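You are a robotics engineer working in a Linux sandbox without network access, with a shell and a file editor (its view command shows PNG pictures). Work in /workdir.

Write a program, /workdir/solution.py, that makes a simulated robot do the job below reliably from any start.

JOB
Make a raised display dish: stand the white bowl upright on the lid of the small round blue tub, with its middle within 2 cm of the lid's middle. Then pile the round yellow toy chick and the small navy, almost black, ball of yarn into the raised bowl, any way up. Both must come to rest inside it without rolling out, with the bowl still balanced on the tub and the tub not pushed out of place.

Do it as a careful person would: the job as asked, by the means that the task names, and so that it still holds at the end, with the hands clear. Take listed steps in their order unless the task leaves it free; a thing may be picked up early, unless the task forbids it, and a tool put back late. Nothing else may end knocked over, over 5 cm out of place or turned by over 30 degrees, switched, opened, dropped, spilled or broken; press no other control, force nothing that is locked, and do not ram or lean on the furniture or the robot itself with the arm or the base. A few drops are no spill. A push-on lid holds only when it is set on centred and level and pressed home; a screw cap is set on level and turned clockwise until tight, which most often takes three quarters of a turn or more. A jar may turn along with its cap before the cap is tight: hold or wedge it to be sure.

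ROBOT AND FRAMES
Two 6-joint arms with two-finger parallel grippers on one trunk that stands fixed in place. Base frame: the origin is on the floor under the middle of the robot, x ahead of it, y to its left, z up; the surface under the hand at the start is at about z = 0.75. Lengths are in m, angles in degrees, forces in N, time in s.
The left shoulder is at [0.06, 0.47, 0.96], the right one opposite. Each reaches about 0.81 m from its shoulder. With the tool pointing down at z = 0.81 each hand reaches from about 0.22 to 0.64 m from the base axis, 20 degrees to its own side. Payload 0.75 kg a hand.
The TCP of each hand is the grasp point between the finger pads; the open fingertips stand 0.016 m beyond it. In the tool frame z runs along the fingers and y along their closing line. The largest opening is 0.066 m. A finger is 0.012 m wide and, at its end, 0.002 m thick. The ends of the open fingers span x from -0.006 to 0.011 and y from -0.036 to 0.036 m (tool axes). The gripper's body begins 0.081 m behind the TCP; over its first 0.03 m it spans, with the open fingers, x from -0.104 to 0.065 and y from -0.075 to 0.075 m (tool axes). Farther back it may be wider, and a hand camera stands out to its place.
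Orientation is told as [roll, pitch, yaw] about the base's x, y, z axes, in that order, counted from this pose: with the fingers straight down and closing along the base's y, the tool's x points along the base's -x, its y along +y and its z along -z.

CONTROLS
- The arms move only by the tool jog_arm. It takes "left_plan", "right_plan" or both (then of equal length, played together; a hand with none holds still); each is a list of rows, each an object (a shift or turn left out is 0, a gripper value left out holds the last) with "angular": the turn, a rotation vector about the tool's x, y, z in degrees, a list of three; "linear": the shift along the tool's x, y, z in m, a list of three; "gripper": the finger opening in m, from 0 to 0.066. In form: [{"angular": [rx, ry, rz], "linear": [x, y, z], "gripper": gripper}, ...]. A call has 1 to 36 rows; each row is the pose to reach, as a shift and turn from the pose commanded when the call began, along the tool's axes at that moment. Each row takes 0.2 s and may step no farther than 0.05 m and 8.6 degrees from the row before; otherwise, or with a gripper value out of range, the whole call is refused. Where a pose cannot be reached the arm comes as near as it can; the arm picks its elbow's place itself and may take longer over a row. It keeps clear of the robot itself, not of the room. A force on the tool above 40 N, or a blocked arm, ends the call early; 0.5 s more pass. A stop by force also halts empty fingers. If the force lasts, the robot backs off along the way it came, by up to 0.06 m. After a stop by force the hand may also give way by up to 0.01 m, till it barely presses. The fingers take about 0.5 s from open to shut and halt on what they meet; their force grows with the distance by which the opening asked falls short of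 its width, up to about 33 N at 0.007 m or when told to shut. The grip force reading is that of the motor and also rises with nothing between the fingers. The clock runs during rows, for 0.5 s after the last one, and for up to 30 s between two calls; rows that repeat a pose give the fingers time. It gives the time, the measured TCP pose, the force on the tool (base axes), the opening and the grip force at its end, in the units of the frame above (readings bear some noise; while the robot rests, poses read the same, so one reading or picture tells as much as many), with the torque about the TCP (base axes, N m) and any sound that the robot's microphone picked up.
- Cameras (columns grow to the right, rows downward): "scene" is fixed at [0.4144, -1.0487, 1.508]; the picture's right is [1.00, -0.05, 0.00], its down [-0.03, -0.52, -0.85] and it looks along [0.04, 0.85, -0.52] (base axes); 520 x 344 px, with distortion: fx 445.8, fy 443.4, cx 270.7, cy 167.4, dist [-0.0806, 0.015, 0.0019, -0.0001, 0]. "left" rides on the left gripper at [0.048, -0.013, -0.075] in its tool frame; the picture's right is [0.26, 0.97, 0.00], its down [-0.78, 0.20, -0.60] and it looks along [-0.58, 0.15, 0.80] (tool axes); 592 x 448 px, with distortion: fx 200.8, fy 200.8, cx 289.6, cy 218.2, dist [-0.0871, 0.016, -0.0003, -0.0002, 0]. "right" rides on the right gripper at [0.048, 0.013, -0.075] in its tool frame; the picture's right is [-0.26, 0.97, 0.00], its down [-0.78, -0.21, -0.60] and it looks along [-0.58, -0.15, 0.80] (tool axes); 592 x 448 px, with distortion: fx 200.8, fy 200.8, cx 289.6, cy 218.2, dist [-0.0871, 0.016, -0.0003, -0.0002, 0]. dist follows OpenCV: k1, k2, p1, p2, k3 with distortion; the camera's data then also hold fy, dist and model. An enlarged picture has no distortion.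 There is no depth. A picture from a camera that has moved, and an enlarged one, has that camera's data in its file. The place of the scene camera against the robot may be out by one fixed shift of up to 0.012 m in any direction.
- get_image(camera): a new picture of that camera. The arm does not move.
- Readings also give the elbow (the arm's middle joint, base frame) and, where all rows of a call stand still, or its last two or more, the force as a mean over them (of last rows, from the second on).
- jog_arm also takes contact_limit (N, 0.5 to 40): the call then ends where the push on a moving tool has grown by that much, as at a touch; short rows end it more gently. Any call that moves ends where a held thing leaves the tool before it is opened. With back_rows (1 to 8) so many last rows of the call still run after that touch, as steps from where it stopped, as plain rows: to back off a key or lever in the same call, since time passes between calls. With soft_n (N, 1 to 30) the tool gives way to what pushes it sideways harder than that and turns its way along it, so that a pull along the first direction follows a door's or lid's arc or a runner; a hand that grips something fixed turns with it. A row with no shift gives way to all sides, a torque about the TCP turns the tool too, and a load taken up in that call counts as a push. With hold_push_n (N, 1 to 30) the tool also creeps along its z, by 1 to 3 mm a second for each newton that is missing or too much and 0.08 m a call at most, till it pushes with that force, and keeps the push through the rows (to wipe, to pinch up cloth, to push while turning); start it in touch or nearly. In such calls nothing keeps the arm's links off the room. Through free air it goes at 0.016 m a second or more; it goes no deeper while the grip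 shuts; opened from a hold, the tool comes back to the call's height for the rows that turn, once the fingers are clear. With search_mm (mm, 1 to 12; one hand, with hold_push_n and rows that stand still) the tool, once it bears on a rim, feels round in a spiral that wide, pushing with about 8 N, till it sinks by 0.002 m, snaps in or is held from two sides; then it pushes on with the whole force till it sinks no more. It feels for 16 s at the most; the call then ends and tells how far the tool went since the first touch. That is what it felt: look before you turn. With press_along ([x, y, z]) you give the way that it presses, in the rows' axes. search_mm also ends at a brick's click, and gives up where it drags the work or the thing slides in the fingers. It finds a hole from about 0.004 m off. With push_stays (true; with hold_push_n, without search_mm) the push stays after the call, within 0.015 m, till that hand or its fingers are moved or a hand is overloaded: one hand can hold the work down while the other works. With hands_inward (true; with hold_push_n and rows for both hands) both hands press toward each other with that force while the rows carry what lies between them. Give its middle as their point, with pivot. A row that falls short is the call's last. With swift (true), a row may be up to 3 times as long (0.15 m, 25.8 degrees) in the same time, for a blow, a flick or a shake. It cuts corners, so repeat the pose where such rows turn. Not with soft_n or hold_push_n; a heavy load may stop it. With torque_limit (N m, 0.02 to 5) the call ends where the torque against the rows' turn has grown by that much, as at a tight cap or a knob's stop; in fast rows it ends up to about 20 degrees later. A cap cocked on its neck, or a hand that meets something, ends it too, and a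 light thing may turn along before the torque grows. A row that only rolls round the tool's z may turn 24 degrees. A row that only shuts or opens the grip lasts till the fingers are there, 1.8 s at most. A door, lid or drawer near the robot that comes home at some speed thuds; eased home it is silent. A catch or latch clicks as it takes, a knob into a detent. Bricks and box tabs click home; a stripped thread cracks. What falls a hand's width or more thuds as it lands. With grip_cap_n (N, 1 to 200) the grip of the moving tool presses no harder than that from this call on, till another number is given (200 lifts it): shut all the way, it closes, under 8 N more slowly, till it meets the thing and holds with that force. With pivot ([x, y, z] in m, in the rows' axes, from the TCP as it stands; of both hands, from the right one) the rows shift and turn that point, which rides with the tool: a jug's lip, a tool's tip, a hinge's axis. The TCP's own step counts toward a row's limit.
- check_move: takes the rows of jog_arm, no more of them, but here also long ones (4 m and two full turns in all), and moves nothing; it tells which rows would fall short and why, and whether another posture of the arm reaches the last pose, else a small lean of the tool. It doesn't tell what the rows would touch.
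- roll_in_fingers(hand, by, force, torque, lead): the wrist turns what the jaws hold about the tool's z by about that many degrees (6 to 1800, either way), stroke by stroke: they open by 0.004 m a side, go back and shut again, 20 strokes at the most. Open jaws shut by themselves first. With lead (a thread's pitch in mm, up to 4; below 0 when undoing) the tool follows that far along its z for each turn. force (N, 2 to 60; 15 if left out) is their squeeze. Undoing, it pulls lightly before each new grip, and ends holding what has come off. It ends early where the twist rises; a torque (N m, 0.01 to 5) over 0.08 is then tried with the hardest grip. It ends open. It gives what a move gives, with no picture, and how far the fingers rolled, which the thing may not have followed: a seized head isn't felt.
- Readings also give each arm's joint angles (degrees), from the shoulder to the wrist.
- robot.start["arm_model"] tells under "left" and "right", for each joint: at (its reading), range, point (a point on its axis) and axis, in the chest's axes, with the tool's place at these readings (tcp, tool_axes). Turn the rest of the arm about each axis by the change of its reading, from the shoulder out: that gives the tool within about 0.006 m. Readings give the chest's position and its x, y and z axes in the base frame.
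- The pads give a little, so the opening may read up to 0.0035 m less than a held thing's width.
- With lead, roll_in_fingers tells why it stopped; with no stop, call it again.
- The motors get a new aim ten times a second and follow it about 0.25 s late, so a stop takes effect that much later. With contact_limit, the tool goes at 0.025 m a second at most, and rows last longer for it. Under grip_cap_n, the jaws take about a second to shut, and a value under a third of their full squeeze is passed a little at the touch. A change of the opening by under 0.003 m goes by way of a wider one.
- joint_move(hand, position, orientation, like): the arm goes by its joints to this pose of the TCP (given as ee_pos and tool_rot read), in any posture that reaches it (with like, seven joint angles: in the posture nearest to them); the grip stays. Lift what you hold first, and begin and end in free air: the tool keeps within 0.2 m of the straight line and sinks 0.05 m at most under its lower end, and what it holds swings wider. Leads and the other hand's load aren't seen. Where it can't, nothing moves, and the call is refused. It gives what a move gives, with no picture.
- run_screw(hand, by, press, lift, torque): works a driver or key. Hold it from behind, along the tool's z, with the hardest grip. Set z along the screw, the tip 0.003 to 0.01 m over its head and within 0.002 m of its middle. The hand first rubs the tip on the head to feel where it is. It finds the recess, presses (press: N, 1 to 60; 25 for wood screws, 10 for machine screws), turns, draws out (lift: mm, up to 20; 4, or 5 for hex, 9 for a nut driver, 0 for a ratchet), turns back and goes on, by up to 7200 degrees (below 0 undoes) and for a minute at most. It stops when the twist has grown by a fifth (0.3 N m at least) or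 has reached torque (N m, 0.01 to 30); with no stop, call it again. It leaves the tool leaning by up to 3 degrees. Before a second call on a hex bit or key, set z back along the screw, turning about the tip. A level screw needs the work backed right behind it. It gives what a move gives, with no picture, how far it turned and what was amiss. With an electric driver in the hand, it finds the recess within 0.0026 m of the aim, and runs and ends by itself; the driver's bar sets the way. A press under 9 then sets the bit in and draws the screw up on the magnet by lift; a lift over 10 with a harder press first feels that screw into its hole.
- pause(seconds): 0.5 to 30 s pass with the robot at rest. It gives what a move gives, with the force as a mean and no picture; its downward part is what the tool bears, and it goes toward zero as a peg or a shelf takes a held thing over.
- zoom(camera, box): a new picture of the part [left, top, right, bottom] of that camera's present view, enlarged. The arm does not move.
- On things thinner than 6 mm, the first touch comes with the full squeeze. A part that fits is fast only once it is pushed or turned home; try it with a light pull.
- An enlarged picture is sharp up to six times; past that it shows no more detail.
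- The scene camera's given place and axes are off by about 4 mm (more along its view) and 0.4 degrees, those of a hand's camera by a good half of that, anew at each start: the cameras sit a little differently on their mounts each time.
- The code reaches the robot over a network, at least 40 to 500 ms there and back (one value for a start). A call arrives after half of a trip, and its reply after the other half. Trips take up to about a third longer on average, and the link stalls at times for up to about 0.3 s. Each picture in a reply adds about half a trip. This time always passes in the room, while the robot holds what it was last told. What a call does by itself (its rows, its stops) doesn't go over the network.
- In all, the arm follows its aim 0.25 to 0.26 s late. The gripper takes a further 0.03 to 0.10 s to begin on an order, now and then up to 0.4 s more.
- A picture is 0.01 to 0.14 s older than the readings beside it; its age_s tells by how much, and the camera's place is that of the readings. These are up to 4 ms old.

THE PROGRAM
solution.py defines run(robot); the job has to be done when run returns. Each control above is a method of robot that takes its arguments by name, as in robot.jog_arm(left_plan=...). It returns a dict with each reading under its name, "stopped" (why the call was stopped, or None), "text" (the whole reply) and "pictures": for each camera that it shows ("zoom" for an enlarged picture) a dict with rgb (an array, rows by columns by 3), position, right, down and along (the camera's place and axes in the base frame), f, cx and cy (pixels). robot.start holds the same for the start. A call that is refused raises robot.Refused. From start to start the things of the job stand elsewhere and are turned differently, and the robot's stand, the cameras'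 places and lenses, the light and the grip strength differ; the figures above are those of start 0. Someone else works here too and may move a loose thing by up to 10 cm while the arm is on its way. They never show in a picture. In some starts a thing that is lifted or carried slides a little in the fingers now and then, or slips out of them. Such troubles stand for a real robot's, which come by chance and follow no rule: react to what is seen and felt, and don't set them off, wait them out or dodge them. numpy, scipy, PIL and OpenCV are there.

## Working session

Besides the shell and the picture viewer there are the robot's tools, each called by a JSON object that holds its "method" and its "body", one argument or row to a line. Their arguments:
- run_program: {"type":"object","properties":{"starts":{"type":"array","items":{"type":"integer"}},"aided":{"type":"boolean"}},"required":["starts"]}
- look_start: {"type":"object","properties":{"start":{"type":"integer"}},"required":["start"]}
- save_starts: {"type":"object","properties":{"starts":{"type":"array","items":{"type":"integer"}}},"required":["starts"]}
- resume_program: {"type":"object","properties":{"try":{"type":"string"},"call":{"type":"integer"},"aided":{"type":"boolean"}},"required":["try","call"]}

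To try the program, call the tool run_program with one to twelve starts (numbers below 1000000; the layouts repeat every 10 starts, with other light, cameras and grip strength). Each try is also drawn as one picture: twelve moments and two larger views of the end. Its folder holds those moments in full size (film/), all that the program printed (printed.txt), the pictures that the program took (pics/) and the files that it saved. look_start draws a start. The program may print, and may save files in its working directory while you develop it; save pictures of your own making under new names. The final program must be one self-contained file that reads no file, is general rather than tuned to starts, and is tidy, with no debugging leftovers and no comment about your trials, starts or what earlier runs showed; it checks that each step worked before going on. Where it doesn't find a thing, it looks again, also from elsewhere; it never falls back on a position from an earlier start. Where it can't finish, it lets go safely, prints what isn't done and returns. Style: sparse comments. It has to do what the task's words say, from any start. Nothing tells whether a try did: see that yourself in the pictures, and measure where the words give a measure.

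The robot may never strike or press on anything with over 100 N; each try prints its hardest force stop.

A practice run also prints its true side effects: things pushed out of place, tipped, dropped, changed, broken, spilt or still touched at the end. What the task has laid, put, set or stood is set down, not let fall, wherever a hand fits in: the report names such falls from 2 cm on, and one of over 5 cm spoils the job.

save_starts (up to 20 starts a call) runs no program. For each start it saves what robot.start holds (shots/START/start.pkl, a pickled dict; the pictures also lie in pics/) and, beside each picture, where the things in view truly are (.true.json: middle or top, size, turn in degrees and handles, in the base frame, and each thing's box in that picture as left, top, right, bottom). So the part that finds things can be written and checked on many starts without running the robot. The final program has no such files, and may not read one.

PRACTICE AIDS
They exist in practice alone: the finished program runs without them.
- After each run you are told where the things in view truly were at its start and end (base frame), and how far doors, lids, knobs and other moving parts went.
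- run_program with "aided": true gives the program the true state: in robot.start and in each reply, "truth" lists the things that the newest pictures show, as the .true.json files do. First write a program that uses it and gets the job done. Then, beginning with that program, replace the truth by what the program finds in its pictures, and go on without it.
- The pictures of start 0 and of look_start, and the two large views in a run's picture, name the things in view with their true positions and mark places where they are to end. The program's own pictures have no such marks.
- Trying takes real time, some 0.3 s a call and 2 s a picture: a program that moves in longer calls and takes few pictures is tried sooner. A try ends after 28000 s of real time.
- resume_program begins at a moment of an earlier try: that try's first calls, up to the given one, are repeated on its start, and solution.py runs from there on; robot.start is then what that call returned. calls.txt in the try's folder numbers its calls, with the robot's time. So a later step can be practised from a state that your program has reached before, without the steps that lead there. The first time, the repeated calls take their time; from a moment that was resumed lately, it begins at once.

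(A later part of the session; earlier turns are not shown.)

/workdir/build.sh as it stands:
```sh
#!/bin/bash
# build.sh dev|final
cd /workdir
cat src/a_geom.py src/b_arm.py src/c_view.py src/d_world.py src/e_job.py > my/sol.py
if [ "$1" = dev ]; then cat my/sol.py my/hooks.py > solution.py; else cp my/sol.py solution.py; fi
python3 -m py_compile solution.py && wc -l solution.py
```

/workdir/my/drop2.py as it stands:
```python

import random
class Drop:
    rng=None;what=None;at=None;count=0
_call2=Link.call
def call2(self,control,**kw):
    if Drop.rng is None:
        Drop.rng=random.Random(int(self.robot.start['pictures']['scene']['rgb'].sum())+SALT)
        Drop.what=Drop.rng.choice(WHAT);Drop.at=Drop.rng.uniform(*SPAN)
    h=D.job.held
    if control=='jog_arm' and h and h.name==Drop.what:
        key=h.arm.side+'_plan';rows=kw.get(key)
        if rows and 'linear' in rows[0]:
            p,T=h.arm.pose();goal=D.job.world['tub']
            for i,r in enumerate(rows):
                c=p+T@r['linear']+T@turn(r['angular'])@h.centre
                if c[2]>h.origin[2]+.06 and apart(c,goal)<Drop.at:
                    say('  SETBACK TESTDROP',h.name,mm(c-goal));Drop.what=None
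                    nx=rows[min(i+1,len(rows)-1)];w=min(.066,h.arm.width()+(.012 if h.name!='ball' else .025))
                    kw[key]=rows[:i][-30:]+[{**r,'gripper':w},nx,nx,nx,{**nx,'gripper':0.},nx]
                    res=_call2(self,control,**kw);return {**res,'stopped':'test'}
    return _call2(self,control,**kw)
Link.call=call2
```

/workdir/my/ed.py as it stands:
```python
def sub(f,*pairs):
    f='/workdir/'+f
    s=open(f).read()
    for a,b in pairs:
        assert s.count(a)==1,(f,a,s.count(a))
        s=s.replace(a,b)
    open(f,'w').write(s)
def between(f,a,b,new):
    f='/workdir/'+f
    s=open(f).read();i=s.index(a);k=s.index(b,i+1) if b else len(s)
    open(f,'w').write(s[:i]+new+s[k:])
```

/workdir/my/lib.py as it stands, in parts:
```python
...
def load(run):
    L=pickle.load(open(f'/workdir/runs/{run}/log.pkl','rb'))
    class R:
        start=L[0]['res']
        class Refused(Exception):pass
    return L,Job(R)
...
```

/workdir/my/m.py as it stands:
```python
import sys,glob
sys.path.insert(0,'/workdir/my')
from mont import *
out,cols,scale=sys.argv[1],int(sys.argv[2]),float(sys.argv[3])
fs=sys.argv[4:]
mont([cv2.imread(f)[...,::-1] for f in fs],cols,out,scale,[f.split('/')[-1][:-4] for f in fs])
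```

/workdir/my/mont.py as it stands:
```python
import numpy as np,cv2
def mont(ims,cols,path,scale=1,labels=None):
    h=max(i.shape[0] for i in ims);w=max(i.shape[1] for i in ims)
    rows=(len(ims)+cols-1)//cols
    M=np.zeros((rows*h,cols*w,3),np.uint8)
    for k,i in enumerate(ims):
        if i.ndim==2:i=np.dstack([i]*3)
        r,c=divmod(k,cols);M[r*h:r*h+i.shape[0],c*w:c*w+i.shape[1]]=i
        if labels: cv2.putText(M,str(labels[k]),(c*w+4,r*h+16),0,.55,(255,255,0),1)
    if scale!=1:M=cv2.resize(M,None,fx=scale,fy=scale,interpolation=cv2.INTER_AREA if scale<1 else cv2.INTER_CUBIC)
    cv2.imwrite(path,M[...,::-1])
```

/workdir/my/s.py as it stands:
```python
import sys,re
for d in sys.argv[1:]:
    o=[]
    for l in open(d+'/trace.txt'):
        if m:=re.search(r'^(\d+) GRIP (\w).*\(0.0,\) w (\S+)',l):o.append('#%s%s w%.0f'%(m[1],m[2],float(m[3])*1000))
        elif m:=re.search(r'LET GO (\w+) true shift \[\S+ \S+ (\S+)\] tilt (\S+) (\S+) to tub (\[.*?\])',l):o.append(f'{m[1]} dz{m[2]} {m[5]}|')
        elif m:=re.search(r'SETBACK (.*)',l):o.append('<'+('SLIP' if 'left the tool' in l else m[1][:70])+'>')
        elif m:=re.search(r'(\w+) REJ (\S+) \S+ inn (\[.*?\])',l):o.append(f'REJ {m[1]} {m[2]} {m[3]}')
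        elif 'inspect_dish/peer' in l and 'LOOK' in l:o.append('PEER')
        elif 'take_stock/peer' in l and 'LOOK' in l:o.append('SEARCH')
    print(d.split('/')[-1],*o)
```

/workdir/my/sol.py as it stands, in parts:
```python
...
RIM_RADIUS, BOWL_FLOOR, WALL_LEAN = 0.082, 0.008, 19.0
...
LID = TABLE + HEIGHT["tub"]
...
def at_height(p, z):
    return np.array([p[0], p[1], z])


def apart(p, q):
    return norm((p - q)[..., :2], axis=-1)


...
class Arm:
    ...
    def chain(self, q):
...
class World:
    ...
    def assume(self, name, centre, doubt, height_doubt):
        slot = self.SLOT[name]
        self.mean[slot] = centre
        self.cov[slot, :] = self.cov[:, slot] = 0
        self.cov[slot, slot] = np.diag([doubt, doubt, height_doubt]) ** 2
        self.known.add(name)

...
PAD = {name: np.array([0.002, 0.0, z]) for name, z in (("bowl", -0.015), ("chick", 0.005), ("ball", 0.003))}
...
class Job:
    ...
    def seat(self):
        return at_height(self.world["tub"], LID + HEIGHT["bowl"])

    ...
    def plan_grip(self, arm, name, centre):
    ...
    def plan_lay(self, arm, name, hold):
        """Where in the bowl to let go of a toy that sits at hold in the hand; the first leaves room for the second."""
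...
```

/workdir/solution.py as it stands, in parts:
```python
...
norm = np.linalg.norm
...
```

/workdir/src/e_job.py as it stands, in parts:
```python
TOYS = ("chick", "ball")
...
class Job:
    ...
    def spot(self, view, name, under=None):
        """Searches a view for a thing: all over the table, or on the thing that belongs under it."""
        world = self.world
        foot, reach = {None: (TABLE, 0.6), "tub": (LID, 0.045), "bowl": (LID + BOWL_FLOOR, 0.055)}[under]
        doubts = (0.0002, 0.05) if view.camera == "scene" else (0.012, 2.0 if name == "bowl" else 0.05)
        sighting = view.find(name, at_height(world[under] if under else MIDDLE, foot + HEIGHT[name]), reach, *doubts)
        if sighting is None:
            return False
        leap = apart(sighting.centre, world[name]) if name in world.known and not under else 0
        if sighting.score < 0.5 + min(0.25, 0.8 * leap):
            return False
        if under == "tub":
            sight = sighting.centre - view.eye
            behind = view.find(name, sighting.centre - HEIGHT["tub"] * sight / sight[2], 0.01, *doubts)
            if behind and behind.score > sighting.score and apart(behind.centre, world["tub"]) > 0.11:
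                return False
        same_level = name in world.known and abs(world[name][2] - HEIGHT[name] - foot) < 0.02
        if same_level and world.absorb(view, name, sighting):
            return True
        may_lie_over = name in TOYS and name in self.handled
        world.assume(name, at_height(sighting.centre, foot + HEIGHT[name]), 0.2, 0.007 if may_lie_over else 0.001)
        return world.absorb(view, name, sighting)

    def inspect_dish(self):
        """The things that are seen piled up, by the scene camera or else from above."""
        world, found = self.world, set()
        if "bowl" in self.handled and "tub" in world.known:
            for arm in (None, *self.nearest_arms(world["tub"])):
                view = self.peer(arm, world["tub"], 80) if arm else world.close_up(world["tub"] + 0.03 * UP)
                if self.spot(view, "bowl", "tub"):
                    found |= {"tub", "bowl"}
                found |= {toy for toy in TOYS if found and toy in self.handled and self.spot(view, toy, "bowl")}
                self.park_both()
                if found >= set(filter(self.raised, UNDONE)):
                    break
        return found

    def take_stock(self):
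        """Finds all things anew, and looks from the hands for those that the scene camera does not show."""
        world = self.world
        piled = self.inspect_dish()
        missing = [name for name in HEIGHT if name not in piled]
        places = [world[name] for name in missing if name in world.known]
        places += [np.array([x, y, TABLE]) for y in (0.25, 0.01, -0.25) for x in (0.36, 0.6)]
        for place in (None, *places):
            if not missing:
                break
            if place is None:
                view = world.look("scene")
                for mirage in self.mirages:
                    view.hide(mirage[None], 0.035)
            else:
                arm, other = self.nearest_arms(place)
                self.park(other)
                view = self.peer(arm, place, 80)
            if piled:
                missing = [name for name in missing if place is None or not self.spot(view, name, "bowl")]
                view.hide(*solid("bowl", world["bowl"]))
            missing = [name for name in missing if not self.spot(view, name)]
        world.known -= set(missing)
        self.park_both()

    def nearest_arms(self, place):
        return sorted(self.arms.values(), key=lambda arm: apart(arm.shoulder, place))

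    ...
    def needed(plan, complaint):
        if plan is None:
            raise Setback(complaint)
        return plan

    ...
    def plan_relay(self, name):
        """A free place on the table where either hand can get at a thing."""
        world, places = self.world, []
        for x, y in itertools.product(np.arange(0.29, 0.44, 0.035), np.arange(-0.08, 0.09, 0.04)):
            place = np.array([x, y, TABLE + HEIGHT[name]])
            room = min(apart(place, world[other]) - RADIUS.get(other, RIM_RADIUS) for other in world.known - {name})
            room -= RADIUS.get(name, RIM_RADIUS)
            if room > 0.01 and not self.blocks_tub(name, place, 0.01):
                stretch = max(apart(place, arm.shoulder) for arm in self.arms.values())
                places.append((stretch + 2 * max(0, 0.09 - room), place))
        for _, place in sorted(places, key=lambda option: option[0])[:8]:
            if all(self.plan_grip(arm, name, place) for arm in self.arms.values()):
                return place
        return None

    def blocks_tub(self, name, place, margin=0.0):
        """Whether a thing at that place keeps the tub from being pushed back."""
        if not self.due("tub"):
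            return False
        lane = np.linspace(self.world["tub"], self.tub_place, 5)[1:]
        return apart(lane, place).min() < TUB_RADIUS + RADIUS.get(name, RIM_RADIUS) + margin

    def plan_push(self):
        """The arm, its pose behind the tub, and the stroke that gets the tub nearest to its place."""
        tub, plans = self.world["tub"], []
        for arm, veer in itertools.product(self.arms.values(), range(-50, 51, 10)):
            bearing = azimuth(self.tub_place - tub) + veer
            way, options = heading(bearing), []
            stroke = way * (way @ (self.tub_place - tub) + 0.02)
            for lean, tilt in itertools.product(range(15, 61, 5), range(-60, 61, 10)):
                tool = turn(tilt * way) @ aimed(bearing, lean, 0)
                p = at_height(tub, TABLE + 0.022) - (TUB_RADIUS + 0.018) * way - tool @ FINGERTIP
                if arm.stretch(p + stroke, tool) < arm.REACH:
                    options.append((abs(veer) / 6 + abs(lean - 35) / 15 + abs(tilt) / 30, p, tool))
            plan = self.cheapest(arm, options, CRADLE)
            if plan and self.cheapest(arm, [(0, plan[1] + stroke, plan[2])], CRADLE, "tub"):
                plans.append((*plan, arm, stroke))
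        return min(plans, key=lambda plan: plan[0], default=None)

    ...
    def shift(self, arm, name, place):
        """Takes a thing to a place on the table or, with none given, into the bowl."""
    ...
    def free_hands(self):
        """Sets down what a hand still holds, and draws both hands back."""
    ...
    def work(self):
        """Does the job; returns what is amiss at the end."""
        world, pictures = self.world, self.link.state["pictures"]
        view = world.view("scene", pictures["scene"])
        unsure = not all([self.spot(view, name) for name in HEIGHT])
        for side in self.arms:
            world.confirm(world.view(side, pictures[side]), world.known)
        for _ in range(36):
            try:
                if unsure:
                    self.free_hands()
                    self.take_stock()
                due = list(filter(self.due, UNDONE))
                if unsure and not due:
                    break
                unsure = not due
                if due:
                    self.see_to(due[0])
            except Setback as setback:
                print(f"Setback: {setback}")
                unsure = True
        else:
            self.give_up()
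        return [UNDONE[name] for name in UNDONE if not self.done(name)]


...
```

```bash
cd /workdir; grep -n -A42 TESTDROP runs/019_start69/trace.txt | grep -v MOVE | cut -c1-150; ls runs/019_start69/ | grep dbg_0[23] | tr '\n' ' '; python3 my/m.py my/v.png 3 0.7 $(ls runs/019_start69/dbg_02*.jpg runs/019_start69/dbg_03*.jpg | head -6)
```

```text
47:  SETBACK TESTDROP bowl [-6 -49 71]
48-  SETBACK the right arm was stopped: test
55-23 GRIP r 50.6 [152 -204 1004] (0.066,) w 0.066 0.0 F [3.3 9.2 2.0]
56-24 LOOK take_stock/inspect_dish scene
57-      bowl ok 0.51 1.00 inn [0 0 -0] -> [543 -76 878] [0.0 -0.0] TRUE err [-11 64 68] tilt 0
58-25 LOOK take_stock scene
59-      chick ok 0.90 1.00 inn [1 1 -0] -> [435 112 780]  TRUE err [-8 -2 0] tilt 0
60-      ball ok 1.00 1.00 inn [1 -1 1] -> [377 57 772]  TRUE err [-7 2 -1] tilt 45
63-28 LOOK raise_bowl/peer left
65-30 LOOK close_in/watch right
66-      chick ok 1.00 1.00 inn [2 3 -2] -> [435 112 780]  TRUE err [-8 -2 0] tilt 0
67-      ball ok 1.00 1.00 inn [2 1 -2] -> [377 57 772]  TRUE err [-7 2 -1] tilt 45
68-  SETBACK the bowl is not where it was
72-34 LOOK take_stock/inspect_dish scene
73-      bowl ok 0.51 1.00 inn [0 -0 -0] -> [543 -76 878] [0.0 -0.0] TRUE err [-11 64 68] tilt 0
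74-35 LOOK take_stock scene
75-      chick ok 0.91 1.00 inn [0 1 -0] -> [435 113 780]  TRUE err [-8 -1 0] tilt 0
76-      ball ok 1.00 1.00 inn [1 -0 1] -> [377 57 772]  TRUE err [-7 2 -1] tilt 45
79-38 LOOK raise_bowl/peer left
81-40 LOOK close_in/watch right
82-      chick ok 1.00 1.00 inn [-0 2 -1] -> [435 113 780]  TRUE err [-8 -1 0] tilt 0
83-      ball ok 1.00 1.00 inn [-0 1 -2] -> [378 57 772]  TRUE err [-6 2 -1] tilt 45
84-  SETBACK the bowl is not where it was
88-44 LOOK take_stock/inspect_dish scene
89-      bowl ok 0.51 1.00 inn [-0 0 -0] -> [543 -76 878] [0.0 -0.0] TRUE err [-11 64 68] tilt 0
dbg_024_scene.jpg dbg_025_scene.jpg dbg_028_left.jpg dbg_030_right.jpg dbg_034_scene.jpg dbg_035_scene.jpg dbg_038_left.jpg 
```

View /workdir/my/v.png

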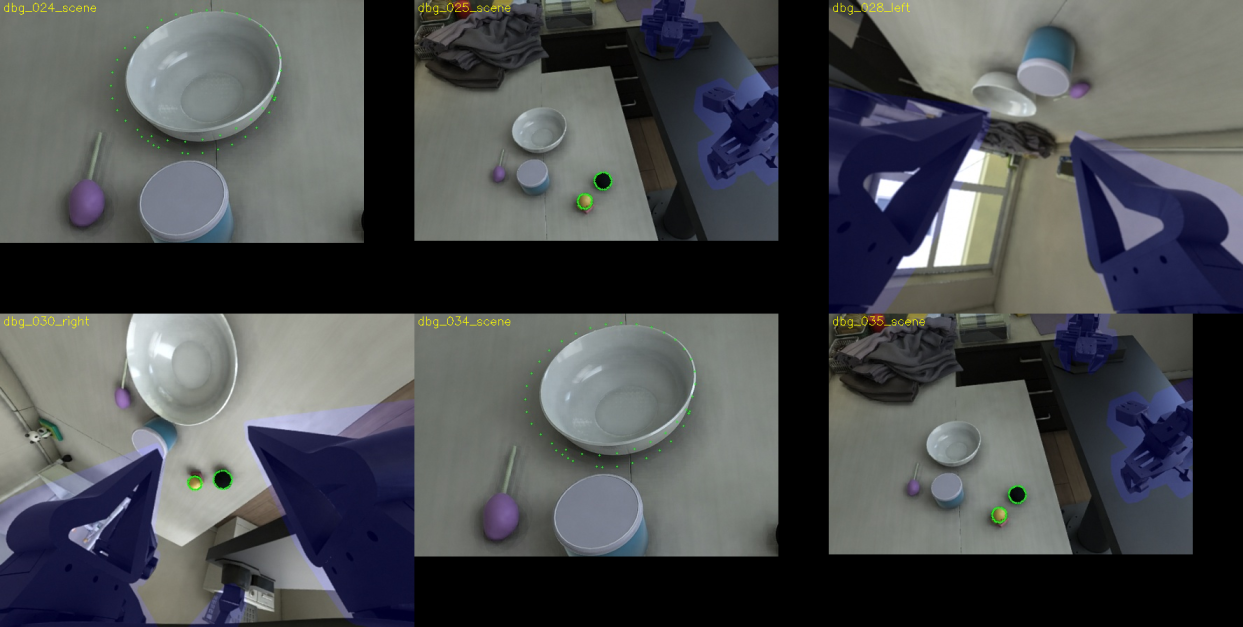

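```bash
cd /workdir; cat > my/e1.py <<'EOF'
import sys; sys.path.insert(0,'/workdir/my')
from ed import *
between('src/e_job.py','    def blocks_tub(','    def plan_push(','')
sub('src/e_job.py',
(' and not self.blocks_tub(name, place, 0.01)',''),
('range(15, 61, 5), range(-60, 61, 10)','range(25, 61, 5), range(-60, 61, 10)'),
('TABLE + 0.022) - (TUB','TABLE + 0.03) - (TUB'),
('''        world = self.world
        for name in world.known - {"tub"}:
            if self.blocks_tub(name, world[name]):
                place = self.needed(self.plan_relay(name), f"there is no room to put the {name} aside")
                return self.shift(self.nearest_arms(world[name])[0], name, place)
        self.tries["tub"] -= 2
        _, p, tool, arm, stroke = self.needed(self.plan_push(), "no hand can push the tub back")
''','''        world, plan = self.world, self.plan_push()
        self.tries["tub"] -= 1
        for toy in TOYS:
            if plan is None and toy in world.known and apart(world[toy], world["tub"]) < 0.13:
                place = self.needed(self.plan_relay(toy), f"there is no room to put the {toy} aside")
                return self.shift(self.nearest_arms(world[toy])[0], toy, place)
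        _, p, tool, arm, stroke = self.needed(plan, "no hand can push the tub back")
'''),
('''    def inspect_dish(self):
        """The things that are seen piled up, by the scene camera or else from above."""
''','''    def inspect_dish(self, closely):
        """The things that are seen piled up, by the scene camera or from a hand, which tells heights better."""
'''),
('''            for arm in (None, *self.nearest_arms(world["tub"])):
''','''            for arm in ([] if closely else [None]) + self.nearest_arms(world["tub"]):
'''),
('def take_stock(self):','def take_stock(self, closely):'),
('self.inspect_dish()','self.inspect_dish(closely)'),
('''        for _ in range(36):
            try:
                if unsure:
                    self.free_hands()
                    self.take_stock()
''','''        troubled = False
        for _ in range(40):
            try:
                if unsure:
                    self.free_hands()
                    self.take_stock(closely=troubled)
'''),
('''                unsure = not due
''','''                unsure, troubled = not due, False
'''),
('''                unsure = True
''','''                unsure = troubled = True
'''))
sub('my/hooks.py',('D.sb>12','D.sb>30'))
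EOF
python3 my/e1.py; ./build.sh dev; grep -n -A14 "SLIP\|left the tool" runs/019_start66/trace.txt | grep -v MOVE | cut -c1-130 | head -30;  grep -n -B14 -A14 "not seen under" runs/019_start66/trace.txt | cut -c1-130
```

```text
1356 solution.py
80:  !! 35 stopped in row 11 (right hand): the held thing left the tool; the commanded pose is now the measured one ['stopped in r
81:  SETBACK the right arm was stopped: stopped in row 11 (right hand): the held thing left the tool; the commanded pose is now th
86-39 GRIP r 76.0 [149 -208 997] (0.066,) w 0.0657 0.1 F [1.0 4.1 2.7]
87-40 LOOK take_stock/inspect_dish scene
88-41 LOOK take_stock scene
89-      tub ok 1.00 1.00 inn [-1 -1 -0] -> [434 106 818]  TRUE err [-3 -1 0] tilt 0
90-      bowl ok 0.88 1.00 inn [-56 -16 0] -> [409 -133 810] [-0.0 -0.0] TRUE err [-3 1 -0] tilt 0
91-      chick ok 1.00 1.00 inn [1 1 0] -> [458 304 780]  TRUE err [-2 -2 -0] tilt 0
92-      ball ok 1.00 1.00 inn [-0 -1 1] -> [318 55 772]  TRUE err [-2 -2 -1] tilt 45
95-44 LOOK push_tub_back/watch left
114-56 LOOK close_in/watch left
115-      ball ok 0.98 1.00 inn [-3 -4 -0] -> [318 56 772]  TRUE err [-2 -1 -1] tilt 45
116-      bowl ok 0.91 0.91 inn [-2 -2 2] -> [409 -133 810] [-0.3 1.5] TRUE err [-3 1 0] tilt 0
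117-57 MOVE pick/close_in l 114.8 [359 -47 844] err [-1 4 -4] lean 18 F [-9.1 16.1 2.0] w 0.0659
118-58 MOVE pick/close_in l 116.1 [360 -51 847] err [0 0 -1] lean 19 F [-9.1 17.2 2.4] w 0.0659
119-59 LOOK close_in/watch left
120-      bowl ok 0.89 0.86 inn [-1 1 1] -> [409 -132 810] [-0.0 0.8] TRUE err [-3 2 0] tilt 0
121-60 MOVE pick/close_in l 118.7 [368 -66 795] err [-0 1 -1] lean 19 F [-10.5 17.6 3.8] w 0.0659
122-61 LOOK close_in/watch left
123-      bowl ok 0.77 0.76 inn [-1 -0 -0] -> [408 -132 810] [-0.8 0.8] TRUE err [-4 2 -0] tilt 0
124-62 GRIP l 121.4 [368 -68 796] (0.0,) w 0.0035 23.9 F [-5.4 8.9 3.3]
125-63 MOVE raise_bowl/pick l 124.2 [369 -65 893] err [1 2 -11] lean 18 F [1.0 -2.2 -11.1] w 0.0035
126-64 LOOK raise_bowl/tub_shift right
127-65 LOOK raise_bowl/tub_shift scene
128:  SETBACK the tub is not seen under the bowl
129-66 LOOK carry_bowl/measure_hold left
130-      ball ok 0.81 0.71 inn [-0 -1 -1] -> [317 57 772]  TRUE err [-3 -0 -1] tilt 45
131-      HOLD bowl 0.36 [3 78 12] [0.0 18.0] tilt [0.2 -0.1] at [411 -129 906] TRUE err [-7 -1 -1] tilt 2
132-67 MOVE raise_bowl/carry_bowl l 126.9 [369 -65 904] err [0 -0 -1] lean 18 F [-0.5 0.0 -10.7] w 0.0035
133-68 LOOK carry_bowl/measure_hold left
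134-      ball ok 0.84 0.78 inn [0 -0 -0] -> [317 57 772]  TRUE err [-3 -0 -1] tilt 45
135-      HOLD bowl 0.38 [3 78 12] [0.1 17.9] tilt [0.1 0.1] at [411 -130 917] TRUE err [-7 -2 -1] tilt 2
136-69 MOVE raise_bowl/carry_bowl l 130.7 [407 64 908] err [0 0 3] lean 18 F [14.0 -17.2 -4.0] w 0.0035
137-70 LOOK raise_bowl/tub_shift right
138-      tub ok 0.99 1.00 inn [0 2 -2] -> [460 7 818]  TRUE err [-4 -0 0] tilt 0
139-71 LOOK lower_bowl/measure_hold left
140-      HOLD bowl 0.56 [6 76 18] [0.3 19.0] tilt [1.0 -0.6] at [463 9 915] TRUE err [-5 -1 -0] tilt 3
141-72 MOVE raise_bowl/lower_bowl l 133.8 [407 60 880] err [0 1 -5] lean 19 F [2.2 -0.5 3.9] w 0.0035
142-73 LOOK lower_bowl/measure_hold left
```

```bash
cd /workdir; (echo; echo "SALT=1;WHAT=['bowl'];SPAN=(0.04,0.095)"; cat my/drop2.py) >> solution.py; cat > my/e.py <<'EOF'
import sys,pickle,numpy as np
for d in sys.argv[1:]:
    L=pickle.load(open(d+'/log.pkl','rb'));o=[];last=None
    for i,l in enumerate(L):
        t=[v for k,v in l['truth'].items() if k.endswith('tub')]
        if not t:continue
        c=np.array(t[0]['centre'])
        if last is None:c0=last=c
        if np.linalg.norm(c-last)>.004 or t[0].get('tilt',0)>2:o.append('#%d %s t%s'%(i,((c-c0)[:2]*1000).round(),t[0].get('tilt')));last=c
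    print(d[-7:],*o)
EOF
```

```text
(no output)
```

{"method": "run_program", "body": {
  "starts": [60,61,62,63,64,65,67,68,69],
  "aided": true
}}

```text
start 60: the program ran to its end; ended at 216 s after 108 calls; force stops 0; side effects: none; picture: runs/020_start60/film.png
truly, at the start (base frame, m): white bowl middle [0.53, -0.232, 0.781], turned 18.0 degrees; blue tub lid middle [0.557, 0.015, 0.814], turned -146.0 degrees; yellow toy chick middle [0.579, 0.126, 0.774], turned -124.0 degrees; navy yarn ball middle [0.441, 0.164, 0.772], turned -75.0 degrees; blue tub middle [0.557, 0.015, 0.78], turned -146.0 degrees; purple toy tulip middle [0.69, -0.108, 0.767], turned -86.0 degrees; slate grey hand towel middle [0.666, -0.573, 0.816], its own corners [[0.82, -0.529, 0.837], [0.468, -0.546, 0.735], [0.509, -0.687, 0.819], [0.839, -0.715, 0.753]], 26% lying open
truly, at the end (base frame, m): white bowl middle [0.562, 0.017, 0.849], turned 37.0 degrees; blue tub lid middle [0.563, 0.02, 0.814], turned -144.0 degrees; yellow toy chick middle [0.577, -0.004, 0.854], turned -70.0 degrees; navy yarn ball middle [0.547, 0.026, 0.847], turned -127.0 degrees
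truly, parts that move: trolley castor turns from 0 (shut) to 360 (open) degrees: 0 at the start, 0 to 0 on the way, 0 at the end; trolley wheel turns from 0 (shut) to 360 (open) degrees: 0 at the start, 0 to 0 on the way, 0 at the end
Setback: the right arm was stopped: test
Done.

start 61: the program ran to its end; ended at 250 s after 137 calls; force stops 0; side effects: blue tub was pushed out of place; picture: runs/020_start61/film.png
truly, at the start (base frame, m): white bowl middle [0.445, -0.206, 0.781], turned -8.0 degrees; blue tub lid middle [0.356, 0.105, 0.814], turned 53.0 degrees; yellow toy chick middle [0.43, 0.227, 0.774], turned -94.0 degrees; navy yarn ball middle [0.298, 0.273, 0.772], turned 99.0 degrees; blue tub middle [0.356, 0.105, 0.78], turned 53.0 degrees; purple toy tulip middle [0.64, 0.06, 0.767], turned -86.0 degrees; trolley castor middle [0.557, 0.383, 0.778], turned to 0.0 degrees (shut 0.0, open 360.0); trolley wheel middle [0.552, 0.383, 0.765], turned to 0.0 degrees (shut 0.0, open 360.0)
truly, at the end (base frame, m): white bowl middle [0.255, 0.091, 0.849], turned -12.0 degrees; blue tub lid middle [0.254, 0.087, 0.814], turned 23.0 degrees; yellow toy chick middle [0.266, 0.076, 0.852], turned -125.0 degrees; navy yarn ball middle [0.24, 0.115, 0.847], turned 72.0 degrees; blue tub middle [0.254, 0.087, 0.78], turned 23.0 degrees
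truly, parts that move: trolley castor turns from 0 (shut) to 360 (open) degrees: 0 at the start, 0 to 0 on the way, 0 at the end; trolley wheel turns from 0 (shut) to 360 (open) degrees: 0 at the start, 0 to 0 on the way, 0 at the end; trolley castor turns from 0 (shut) to 360 (open) degrees: 0 at the start, 0 to 0 on the way, 0 at the end; trolley wheel turns from 0 (shut) to 360 (open) degrees: 0 at the start, 0 to 0 on the way, 0 at the end; trolley castor turns from 0 (shut) to 360 (open) degrees: 0 at the start, 0 to 0 on the way, 0 at the end; trolley wheel turns from 0 (shut) to 360 (open) degrees: 0 at the start, 0 to 0 on the way, 0 at the end
Setback: the right arm was stopped: test
Setback: no hand can push the tub back
Setback: no hand can push the tub back
Setback: no hand can push the tub back
Not done: the tub has not stayed in its place

start 62: the program ran to its end; ended at 241 s after 105 calls; force stops 0; side effects: water bowl was dropped, not set down; picture: runs/020_start62/film.png
truly, at the start (base frame, m): white bowl middle [0.55, -0.274, 0.781], turned -178.0 degrees; blue tub lid middle [0.583, 0.005, 0.814], turned -21.0 degrees; yellow toy chick middle [0.64, 0.189, 0.774], turned 16.0 degrees; navy yarn ball middle [0.456, 0.065, 0.772], turned -127.0 degrees; blue tub middle [0.583, 0.005, 0.78], turned -21.0 degrees
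truly, at the end (base frame, m): white bowl middle [0.567, -0.124, 0.781], turned -170.0 degrees; blue tub lid middle [0.604, -0.007, 0.815], turned -15.0 degrees; yellow toy chick middle [0.654, 0.215, 0.774], turned 28.0 degrees; navy yarn ball middle [0.456, 0.065, 0.772], turned -127.0 degrees
truly, parts that move: trolley wheel turns from 0 (shut) to 360 (open) degrees: 0 at the start, 0 to 0 on the way, 0 at the end; trolley castor turns from 0 (shut) to 360 (open) degrees: 0 at the start, 0 to 0 on the way, 0 at the end; trolley wheel turns from 0 (shut) to 360 (open) degrees: 0 at the start, 0 to 0 on the way, 0 at the end; trolley castor turns from 0 (shut) to 360 (open) degrees: 0 at the start, 0 to 0 on the way, 0 at the end; trolley castor turns from 0 (shut) to 360 (open) degrees: 0 at the start, 0 to 0 on the way, 0 at the end
Setback: the right arm was stopped: test
Setback: no hand can push the tub back
Setback: no hand can push the tub back
Setback: no arm can bring the bowl to its place
Setback: no arm can bring the bowl to its place
Setback: no arm can bring the bowl to its place
Not done: the tub has not stayed in its place; the bowl is not centred on the tub's lid; the chick is not in the raised bowl; the ball of yarn is not in the raised bowl

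start 63: the program ran to its end; ended at 203 s after 115 calls; force stops 0; side effects: none; picture: runs/020_start63/film.png
truly, at the start (base frame, m): white bowl middle [0.353, -0.207, 0.781], turned 81.0 degrees; blue tub lid middle [0.36, 0.005, 0.814], turned -12.0 degrees; yellow toy chick middle [0.507, 0.243, 0.774], turned -162.0 degrees; navy yarn ball middle [0.395, 0.156, 0.772], turned -32.0 degrees; blue tub middle [0.36, 0.005, 0.78], turned -12.0 degrees; purple toy tulip middle [0.69, -0.003, 0.767], turned -86.0 degrees
truly, at the end (base frame, m): white bowl middle [0.372, 0.005, 0.849], turned -135.0 degrees; blue tub lid middle [0.372, 0.006, 0.814], turned 3.0 degrees; yellow toy chick middle [0.387, -0.018, 0.854], turned 165.0 degrees; navy yarn ball middle [0.363, 0.018, 0.848], turned -30.0 degrees; blue tub middle [0.372, 0.006, 0.78], turned 3.0 degrees
truly, parts that move: trolley castor turns from 0 (shut) to 360 (open) degrees: 0 at the start, 0 to 0 on the way, 0 at the end; trolley wheel turns from 0 (shut) to 360 (open) degrees: 0 at the start, 0 to 0 on the way, 0 at the end; top white drawer unit drawer slides from 0 (shut) to 475 (open) mm: 0 at the start, 0 to 0 on the way, 0 at the end; trolley castor turns from 0 (shut) to 360 (open) degrees: 0 at the start, 0 to 0 on the way, 0 at the end; trolley wheel turns from 0 (shut) to 360 (open) degrees: 0 at the start, 0 to 0 on the way, 0 at the end; trolley castor turns from 0 (shut) to 360 (open) degrees: 0 at the start, 0 to 0 on the way, 0 at the end; trolley wheel turns from 0 (shut) to 360 (open) degrees: 0 at the start, 0 to 0 on the way, 0 at the end
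Setback: the right arm was stopped: test
Done.

start 64: the program ran to its end; ended at 241 s after 112 calls; force stops 0; side effects: none; picture: runs/020_start64/film.png
truly, at the start (base frame, m): white bowl middle [0.394, -0.25, 0.781], turned -110.0 degrees; blue tub lid middle [0.44, -0.013, 0.814], turned -88.0 degrees; yellow toy chick middle [0.413, 0.316, 0.774], turned 16.0 degrees; navy yarn ball middle [0.306, 0.229, 0.772], turned 123.0 degrees; blue tub middle [0.44, -0.013, 0.78], turned -88.0 degrees; purple toy tulip middle [0.541, 0.001, 0.767], turned -86.0 degrees
truly, at the end (base frame, m): white bowl middle [0.444, -0.022, 0.849], turned -25.0 degrees; yellow toy chick middle [0.46, -0.038, 0.853], turned -17.0 degrees; navy yarn ball middle [0.432, -0.007, 0.848], turned 117.0 degrees; blue tub middle [0.444, -0.016, 0.78], turned -55.0 degrees
truly, parts that move: trolley wheel turns from 0 (shut) to 360 (open) degrees: 0 at the start, 0 to 0 on the way, 0 at the end; trolley castor turns from 0 (shut) to 360 (open) degrees: 0 at the start, 0 to 0 on the way, 0 at the end; trolley castor turns from 0 (shut) to 360 (open) degrees: 0 at the start, 0 to 0 on the way, 0 at the end; trolley wheel turns from 0 (shut) to 360 (open) degrees: 0 at the start, 0 to 0 on the way, 0 at the end; trolley castor turns from 0 (shut) to 360 (open) degrees: 0 at the start, 0 to 0 on the way, 0 at the end; trolley wheel turns from 0 (shut) to 360 (open) degrees: 0 at the start, 0 to 0 on the way, 0 at the end
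Setback: the right arm was stopped: test
Done.

start 65: the program ran to its end; ended at 262 s after 135 calls; force stops 0; side effects: none; picture: runs/020_start65/film.png
truly, at the start (base frame, m): white bowl middle [0.324, -0.327, 0.781], turned 0.0 degrees; blue tub lid middle [0.562, -0.035, 0.814], turned -107.0 degrees; yellow toy chick middle [0.572, 0.138, 0.774], turned 74.0 degrees; navy yarn ball middle [0.334, 0.187, 0.772], turned 145.0 degrees; blue tub middle [0.562, -0.035, 0.78], turned -107.0 degrees
truly, at the end (base frame, m): white bowl middle [0.567, -0.035, 0.849], turned 105.0 degrees; blue tub lid middle [0.565, -0.033, 0.814], turned -103.0 degrees; yellow toy chick middle [0.586, -0.016, 0.854], turned 18.0 degrees; navy yarn ball middle [0.547, -0.048, 0.847], turned 121.0 degrees
truly, parts that move: trolley castor turns from 0 (shut) to 360 (open) degrees: 0 at the start, 0 to 0 on the way, 0 at the end; trolley wheel turns from 0 (shut) to 360 (open) degrees: 0 at the start, 0 to 0 on the way, 0 at the end; top white drawer unit drawer slides from 0 (shut) to 475 (open) mm: 0 at the start, 0 to 0 on the way, 0 at the end; second white drawer unit drawer slides from 0 (shut) to 475 (open) mm: -0 at the start, -0 to -0 on the way, -0 at the end; trolley wheel turns from 0 (shut) to 360 (open) degrees: 0 at the start, 0 to 0 on the way, 0 at the end; trolley wheel turns from 0 (shut) to 360 (open) degrees: 0 at the start, 0 to 0 on the way, 0 at the end; trolley castor turns from 0 (shut) to 360 (open) degrees: 0 at the start, 0 to 0 on the way, 0 at the end; trolley castor turns from 0 (shut) to 360 (open) degrees: 0 at the start, 0 to 0 on the way, 0 at the end
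Setback: the right arm was stopped: test
Done.

start 67: the program ran to its end; ended at 308 s after 159 calls; force stops 0; side effects: blue tub was pushed out of place; picture: runs/020_start67/film.png
truly, at the start (base frame, m): white bowl middle [0.44, -0.387, 0.781], turned 175.0 degrees; blue tub lid middle [0.503, -0.122, 0.814], turned -177.0 degrees; yellow toy chick middle [0.559, 0.116, 0.774], turned -44.0 degrees; navy yarn ball middle [0.366, -0.05, 0.772], turned 143.0 degrees; blue tub middle [0.503, -0.122, 0.78], turned -177.0 degrees; purple toy tulip middle [0.69, -0.175, 0.767], turned -86.0 degrees
truly, at the end (base frame, m): white bowl middle [0.597, -0.107, 0.849], turned -107.0 degrees; blue tub lid middle [0.599, -0.101, 0.814], turned -175.0 degrees; yellow toy chick middle [0.619, -0.093, 0.854], turned -138.0 degrees; navy yarn ball middle [0.58, -0.117, 0.847], turned 138.0 degrees
truly, parts that move: trolley castor turns from 0 (shut) to 360 (open) degrees: 0 at the start, 0 to 0 on the way, 0 at the end; trolley wheel turns from 0 (shut) to 360 (open) degrees: 0 at the start, 0 to 0 on the way, 0 at the end; trolley wheel turns from 0 (shut) to 360 (open) degrees: 0 at the start, 0 to 0 on the way, 0 at the end; trolley wheel turns from 0 (shut) to 360 (open) degrees: 0 at the start, 0 to 0 on the way, 0 at the end; trolley castor turns from 0 (shut) to 360 (open) degrees: 0 at the start, 0 to 0 on the way, 0 at the end; trolley castor turns from 0 (shut) to 360 (open) degrees: 0 at the start, 0 to 0 on the way, 0 at the end
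Setback: the right arm was stopped: test
Setback: no hand can push the tub back
Setback: no hand can push the tub back
Setback: no hand can push the tub back
Not done: the tub has not stayed in its place

start 68: the program ran to its end; ended at 196 s after 113 calls; force stops 0; side effects: none; picture: runs/020_start68/film.png
truly, at the start (base frame, m): white bowl middle [0.393, -0.26, 0.781], turned -141.0 degrees; blue tub lid middle [0.399, -0.046, 0.814], turned -93.0 degrees; yellow toy chick middle [0.361, 0.272, 0.774], turned -156.0 degrees; navy yarn ball middle [0.333, 0.119, 0.772], turned -154.0 degrees; blue tub middle [0.399, -0.046, 0.78], turned -93.0 degrees; purple toy tulip middle [0.545, -0.049, 0.767], turned -86.0 degrees
truly, at the end (base frame, m): white bowl middle [0.384, -0.04, 0.849], turned -11.0 degrees; yellow toy chick middle [0.398, -0.06, 0.854], turned 180.0 degrees; navy yarn ball middle [0.371, -0.015, 0.848], turned 152.0 degrees; blue tub middle [0.381, -0.042, 0.78], turned -87.0 degrees
truly, parts that move: trolley castor turns from 0 (shut) to 360 (open) degrees: 0 at the start, 0 to 0 on the way, 0 at the end; trolley wheel turns from 0 (shut) to 360 (open) degrees: 0 at the start, 0 to 0 on the way, 0 at the end; trolley castor turns from 0 (shut) to 360 (open) degrees: 0 at the start, 0 to 0 on the way, 0 at the end; trolley wheel turns from 0 (shut) to 360 (open) degrees: 0 at the start, 0 to 0 on the way, 0 at the end; trolley castor turns from 0 (shut) to 360 (open) degrees: 0 at the start, 0 to 0 on the way, 0 at the end; trolley wheel turns from 0 (shut) to 360 (open) degrees: 0 at the start, 0 to 0 on the way, 0 at the end
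Setback: the right arm was stopped: test
Done.

start 69: the program ran to its end; ended at 233 s after 113 calls; force stops 0; side effects: none; picture: runs/020_start69/film.png
truly, at the start (base frame, m): white bowl middle [0.538, -0.232, 0.781], turned -14.0 degrees; blue tub lid middle [0.566, -0.049, 0.814], turned 151.0 degrees; yellow toy chick middle [0.443, 0.114, 0.774], turned -142.0 degrees; navy yarn ball middle [0.384, 0.055, 0.772], turned -135.0 degrees; blue tub middle [0.566, -0.049, 0.78], turned 151.0 degrees
truly, at the end (base frame, m): white bowl middle [0.565, -0.034, 0.849], turned 28.0 degrees; blue tub lid middle [0.561, -0.035, 0.814], turned 140.0 degrees; yellow toy chick middle [0.574, -0.019, 0.851], turned -129.0 degrees; navy yarn ball middle [0.54, -0.05, 0.847], turned -159.0 degrees
truly, parts that move: trolley castor turns from 0 (shut) to 360 (open) degrees: 0 at the start, 0 to 0 on the way, 0 at the end; trolley wheel turns from 0 (shut) to 360 (open) degrees: 0 at the start, 0 to 0 on the way, 0 at the end; top white drawer unit drawer slides from 0 (shut) to 475 (open) mm: 0 at the start, 0 to 0 on the way, 0 at the end
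Setback: the right arm was stopped: test
Done.
```

```bash
cd /workdir; python3 my/s.py runs/020_*; python3 my/e.py runs/020_*
```

```text
020_start60 #11r w5 <TESTDROP bowl [-8 -76 76]> <the right arm was stopped: test> PEER REJ tub 1.00 [-11 65 -0] REJ chick 1.00 [6 19 -0] #47r w4 bowl dz-1 [-1 -3 60]| #75l w37 chick dz-9 [14 -23 41]| #95l w37 ball dz-13 [-16 6 29]|
020_start61 REJ bowl 0.84 [43 25 1] #18r w4 <TESTDROP bowl [5 -23 78]> <the right arm was stopped: test> PEER REJ tub 0.97 [-95 116 0] <no hand can push the tub back> PEER SEARCH <no hand can push the tub back> PEER SEARCH <no hand can push the tub back> PEER SEARCH #77r w5 bowl dz-3 [1 4 60]| #104l w37 chick dz-6 [9 -12 40]| #124l w38 ball dz-10 [-14 28 29]|
020_start62 REJ bowl 0.82 [-3 51 1] #19r w4 <TESTDROP bowl [-0 -46 66]> <the right arm was stopped: test> PEER REJ tub 0.90 [19 139 -0] SEARCH REJ chick 0.99 [15 28 1] <no hand can push the tub back> PEER REJ bowl 0.69 [-13 -72 0] SEARCH SEARCH SEARCH <no hand can push the tub back> PEER <no arm can bring the bowl to its place> PEER SEARCH SEARCH SEARCH <no arm can bring the bowl to its place> PEER <no arm can bring the bowl to its place> PEER SEARCH SEARCH SEARCH
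020_start63 REJ bowl 0.63 [19 -56 -74] #11r w5 <TESTDROP bowl [17 -57 73]> <the right arm was stopped: test> PEER REJ tub 0.99 [-66 173 -0] REJ bowl 0.79 [7 -44 2] #52r w3 bowl dz-3 [-1 -1 60]| #80l w37 chick dz-6 [10 -18 41]| #102l w37 ball dz-5 [-9 12 30]|
020_start64 #11r w3 <TESTDROP bowl [13 -50 90]> <the right arm was stopped: test> PEER REJ tub 0.99 [13 211 0] REJ bowl 0.80 [-3 -64 0] #52r w5 bowl dz-2 [0 -6 60]| #79l w36 chick dz-7 [16 -22 41]| #99l w40 ball dz-5 [-12 9 30]|
020_start65 #11r w4 <TESTDROP bowl [-17 -59 70]> <the right arm was stopped: test> PEER REJ tub 0.90 [50 130 0] REJ chick 0.82 [-6 15 -0] REJ bowl 0.81 [-28 -55 -1] #51r w3 bowl dz-3 [2 -2 60]| #80l w35 chick dz-4 [-281 29 -38]| #100r w35 chick dz-8 [20 17 42]| #121r w35 ball dz-13 [-18 -15 29]|
020_start67 #11r w5 <TESTDROP bowl [-5 -39 81]> <the right arm was stopped: test> PEER REJ tub 1.00 [25 183 -0] SEARCH SEARCH SEARCH <no hand can push the tub back> PEER <no hand can push the tub back> PEER <no hand can push the tub back> PEER #70r w4 bowl dz-3 [-2 -6 60]| #97l w35 chick dz-5 [-304 150 -38]| #123r w37 chick dz-5 [20 8 42]| #146r w35 ball dz-14 [-19 -16 29]|
020_start68 #11r w4 <TESTDROP bowl [4 -70 80]> <the right arm was stopped: test> PEER REJ tub 1.00 [-13 96 0] REJ bowl 0.86 [-1 -30 -3] #53r w4 bowl dz-1 [3 2 60]| #80l w36 chick dz-5 [17 -18 42]| #100l w39 ball dz-9 [-10 27 30]|
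020_start69 #11r w4 <TESTDROP bowl [-8 -47 69]> <the right arm was stopped: test> PEER REJ tub 0.96 [-5 38 0] REJ bowl 0.89 [-3 -24 1] #51r w3 bowl dz-5 [4 1 60]| #80r w36 chick dz-8 [13 17 40]| #100r w38 ball dz-18 [-21 -15 29]|
start60 #17 [-8. 62.] t0 #33 [1. 0.] t0 #47 [4. 5.] t0
start61 #24 [-92. 116.] t0 #40 [-102.  -18.] t0
start62 #25 [ 18. 138.] t0 #45 [26.  3.] t1 #55 [ 21. -12.] t1
start63 #15 [-62. 169.] t0 #31 [ 3. 15.] t1 #32 [11. -3.] t1 #64 [12.  1.] t0
start64 #17 [ 15. 209.] t0 #33 [ 8. 42.] t1 #34 [ 5. -3.] t1
start65 #15 [ 51. 130.] t0 #32 [5. 0.] t1
start67 #17 [ 25. 185.] t0 #41 [91. 29.] t0 #42 [97. 21.] t0
start68 #17 [-13.  96.] t0 #33 [-15.   3.] t0
start69 #17 [-2. 42.] t0 #35 [-4.  5.] t1 #51 [-7. 12.] t0
```

```bash
cd /workdir; cat > my/p3.py <<'EOF'
import sys,pickle,json,time;sys.path.insert(0,'my')
from sol import *
S=pickle.load(open(f'shots/2/start.pkl','rb'))
class R:start=S
j=Job(R);w=j.world;L,Rr=j.arms.values()
print('links',[norm(L.points[b]-L.points[a]) for a,b in((1,2),(2,4))],norm(L.home_tcp-L.points[4]),L.limits.tolist())
q=L.home.copy()
print([(e,round(norm(L.chain(np.array([0,30,e,0,60,0]))[2][4]-L.shoulder),3)) for e in range(-10,60,5)])
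f=lambda p:' -- ' if p is None else '%4.1f'%p[0]
for y in(-.05,0,.05):
  for x in(.58,.59,.6,.61,.62,.64):
    w.known=set();w.assume('tub',np.array([x,y,LID]),.01,.01)
    a=[f(j.plan_grip(A,'bowl',j.seat())) for A in(L,Rr)]
    w.assume('bowl',j.seat(),.01,.01)
    pl=[j.plan_lay(A,'chick',PAD['chick']) for A in(L,Rr)];c=[]
    if any(pl):
        p=min([p for p in pl if p],key=lambda p:p[0]);w.assume('chick',at_height(p[1]+p[2]@PAD['chick'],LID+BOWL_FLOOR+.03),.01,.01)
        c=[f(j.plan_lay(A,'ball',PAD['ball'])) for A in(L,Rr)]
    print(x,y,'bowl',*a,'| chick',*map(f,pl),'| ball',*c)
EOF
python3 my/p3.py
```

```text
links [np.float64(0.3058425432335672), np.float64(0.2999867555560605)] 0.19981353808042235 [[-172.0, 172.0], [-101.0, 67.0], [5.0, 175.0], [-172.0, 172.0], [-102.0, 123.0], [-172.0, 172.0]]
[(-10, np.float64(0.595)), (-5, np.float64(0.6)), (0, np.float64(0.603)), (5, np.float64(0.605)), (10, np.float64(0.606)), (15, np.float64(0.606)), (20, np.float64(0.604)), (25, np.float64(0.601)), (30, np.float64(0.598)), (35, np.float64(0.593)), (40, np.float64(0.587)), (45, np.float64(0.58)), (50, np.float64(0.572)), (55, np.float64(0.562))]
0.58 -0.05 bowl  --   0.0 | chick  9.3  2.4 | ball  9.5  3.1
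0.59 -0.05 bowl  --   0.0 | chick 10.0  2.9 | ball  9.8  3.5
0.6 -0.05 bowl  --   0.0 | chick 10.8  3.4 | ball 10.2  3.9
0.61 -0.05 bowl  --   0.3 | chick 12.1  4.6 | ball 10.5  4.5
0.62 -0.05 bowl  --   0.7 | chick 13.6  5.1 | ball 11.7  4.9
0.64 -0.05 bowl  --   --  | chick 15.6  7.7 | ball  --   6.3
0.58 0 bowl  0.7  0.7 | chick  4.9  4.9 | ball  4.9  6.8
0.59 0 bowl  1.1  1.1 | chick  6.5  6.5 | ball  7.3  7.4
0.6 0 bowl  --   --  | chick  7.2  7.4 | ball  8.0  8.0
0.61 0 bowl  --   --  | chick  8.0  8.0 | ball  8.4  8.4
0.62 0 bowl  --   --  | chick  9.0  9.0 | ball  9.2 10.1
0.64 0 bowl  --   --  | chick 10.5 10.5 | ball 10.4 10.9
0.58 0.05 bowl  0.0  --  | chick  2.4  9.3 | ball  3.1  9.5
0.59 0.05 bowl  0.0  --  | chick  2.9 10.0 | ball  3.5  9.8
0.6 0.05 bowl  0.0  --  | chick  3.4 10.8 | ball  3.9 10.2
0.61 0.05 bowl  0.3  --  | chick  4.6 12.1 | ball  4.5 10.5
0.62 0.05 bowl  0.7  --  | chick  5.1 13.6 | ball  4.9 11.7
0.64 0.05 bowl  --   --  | chick  7.6 15.6 | ball  6.3  -- 
```

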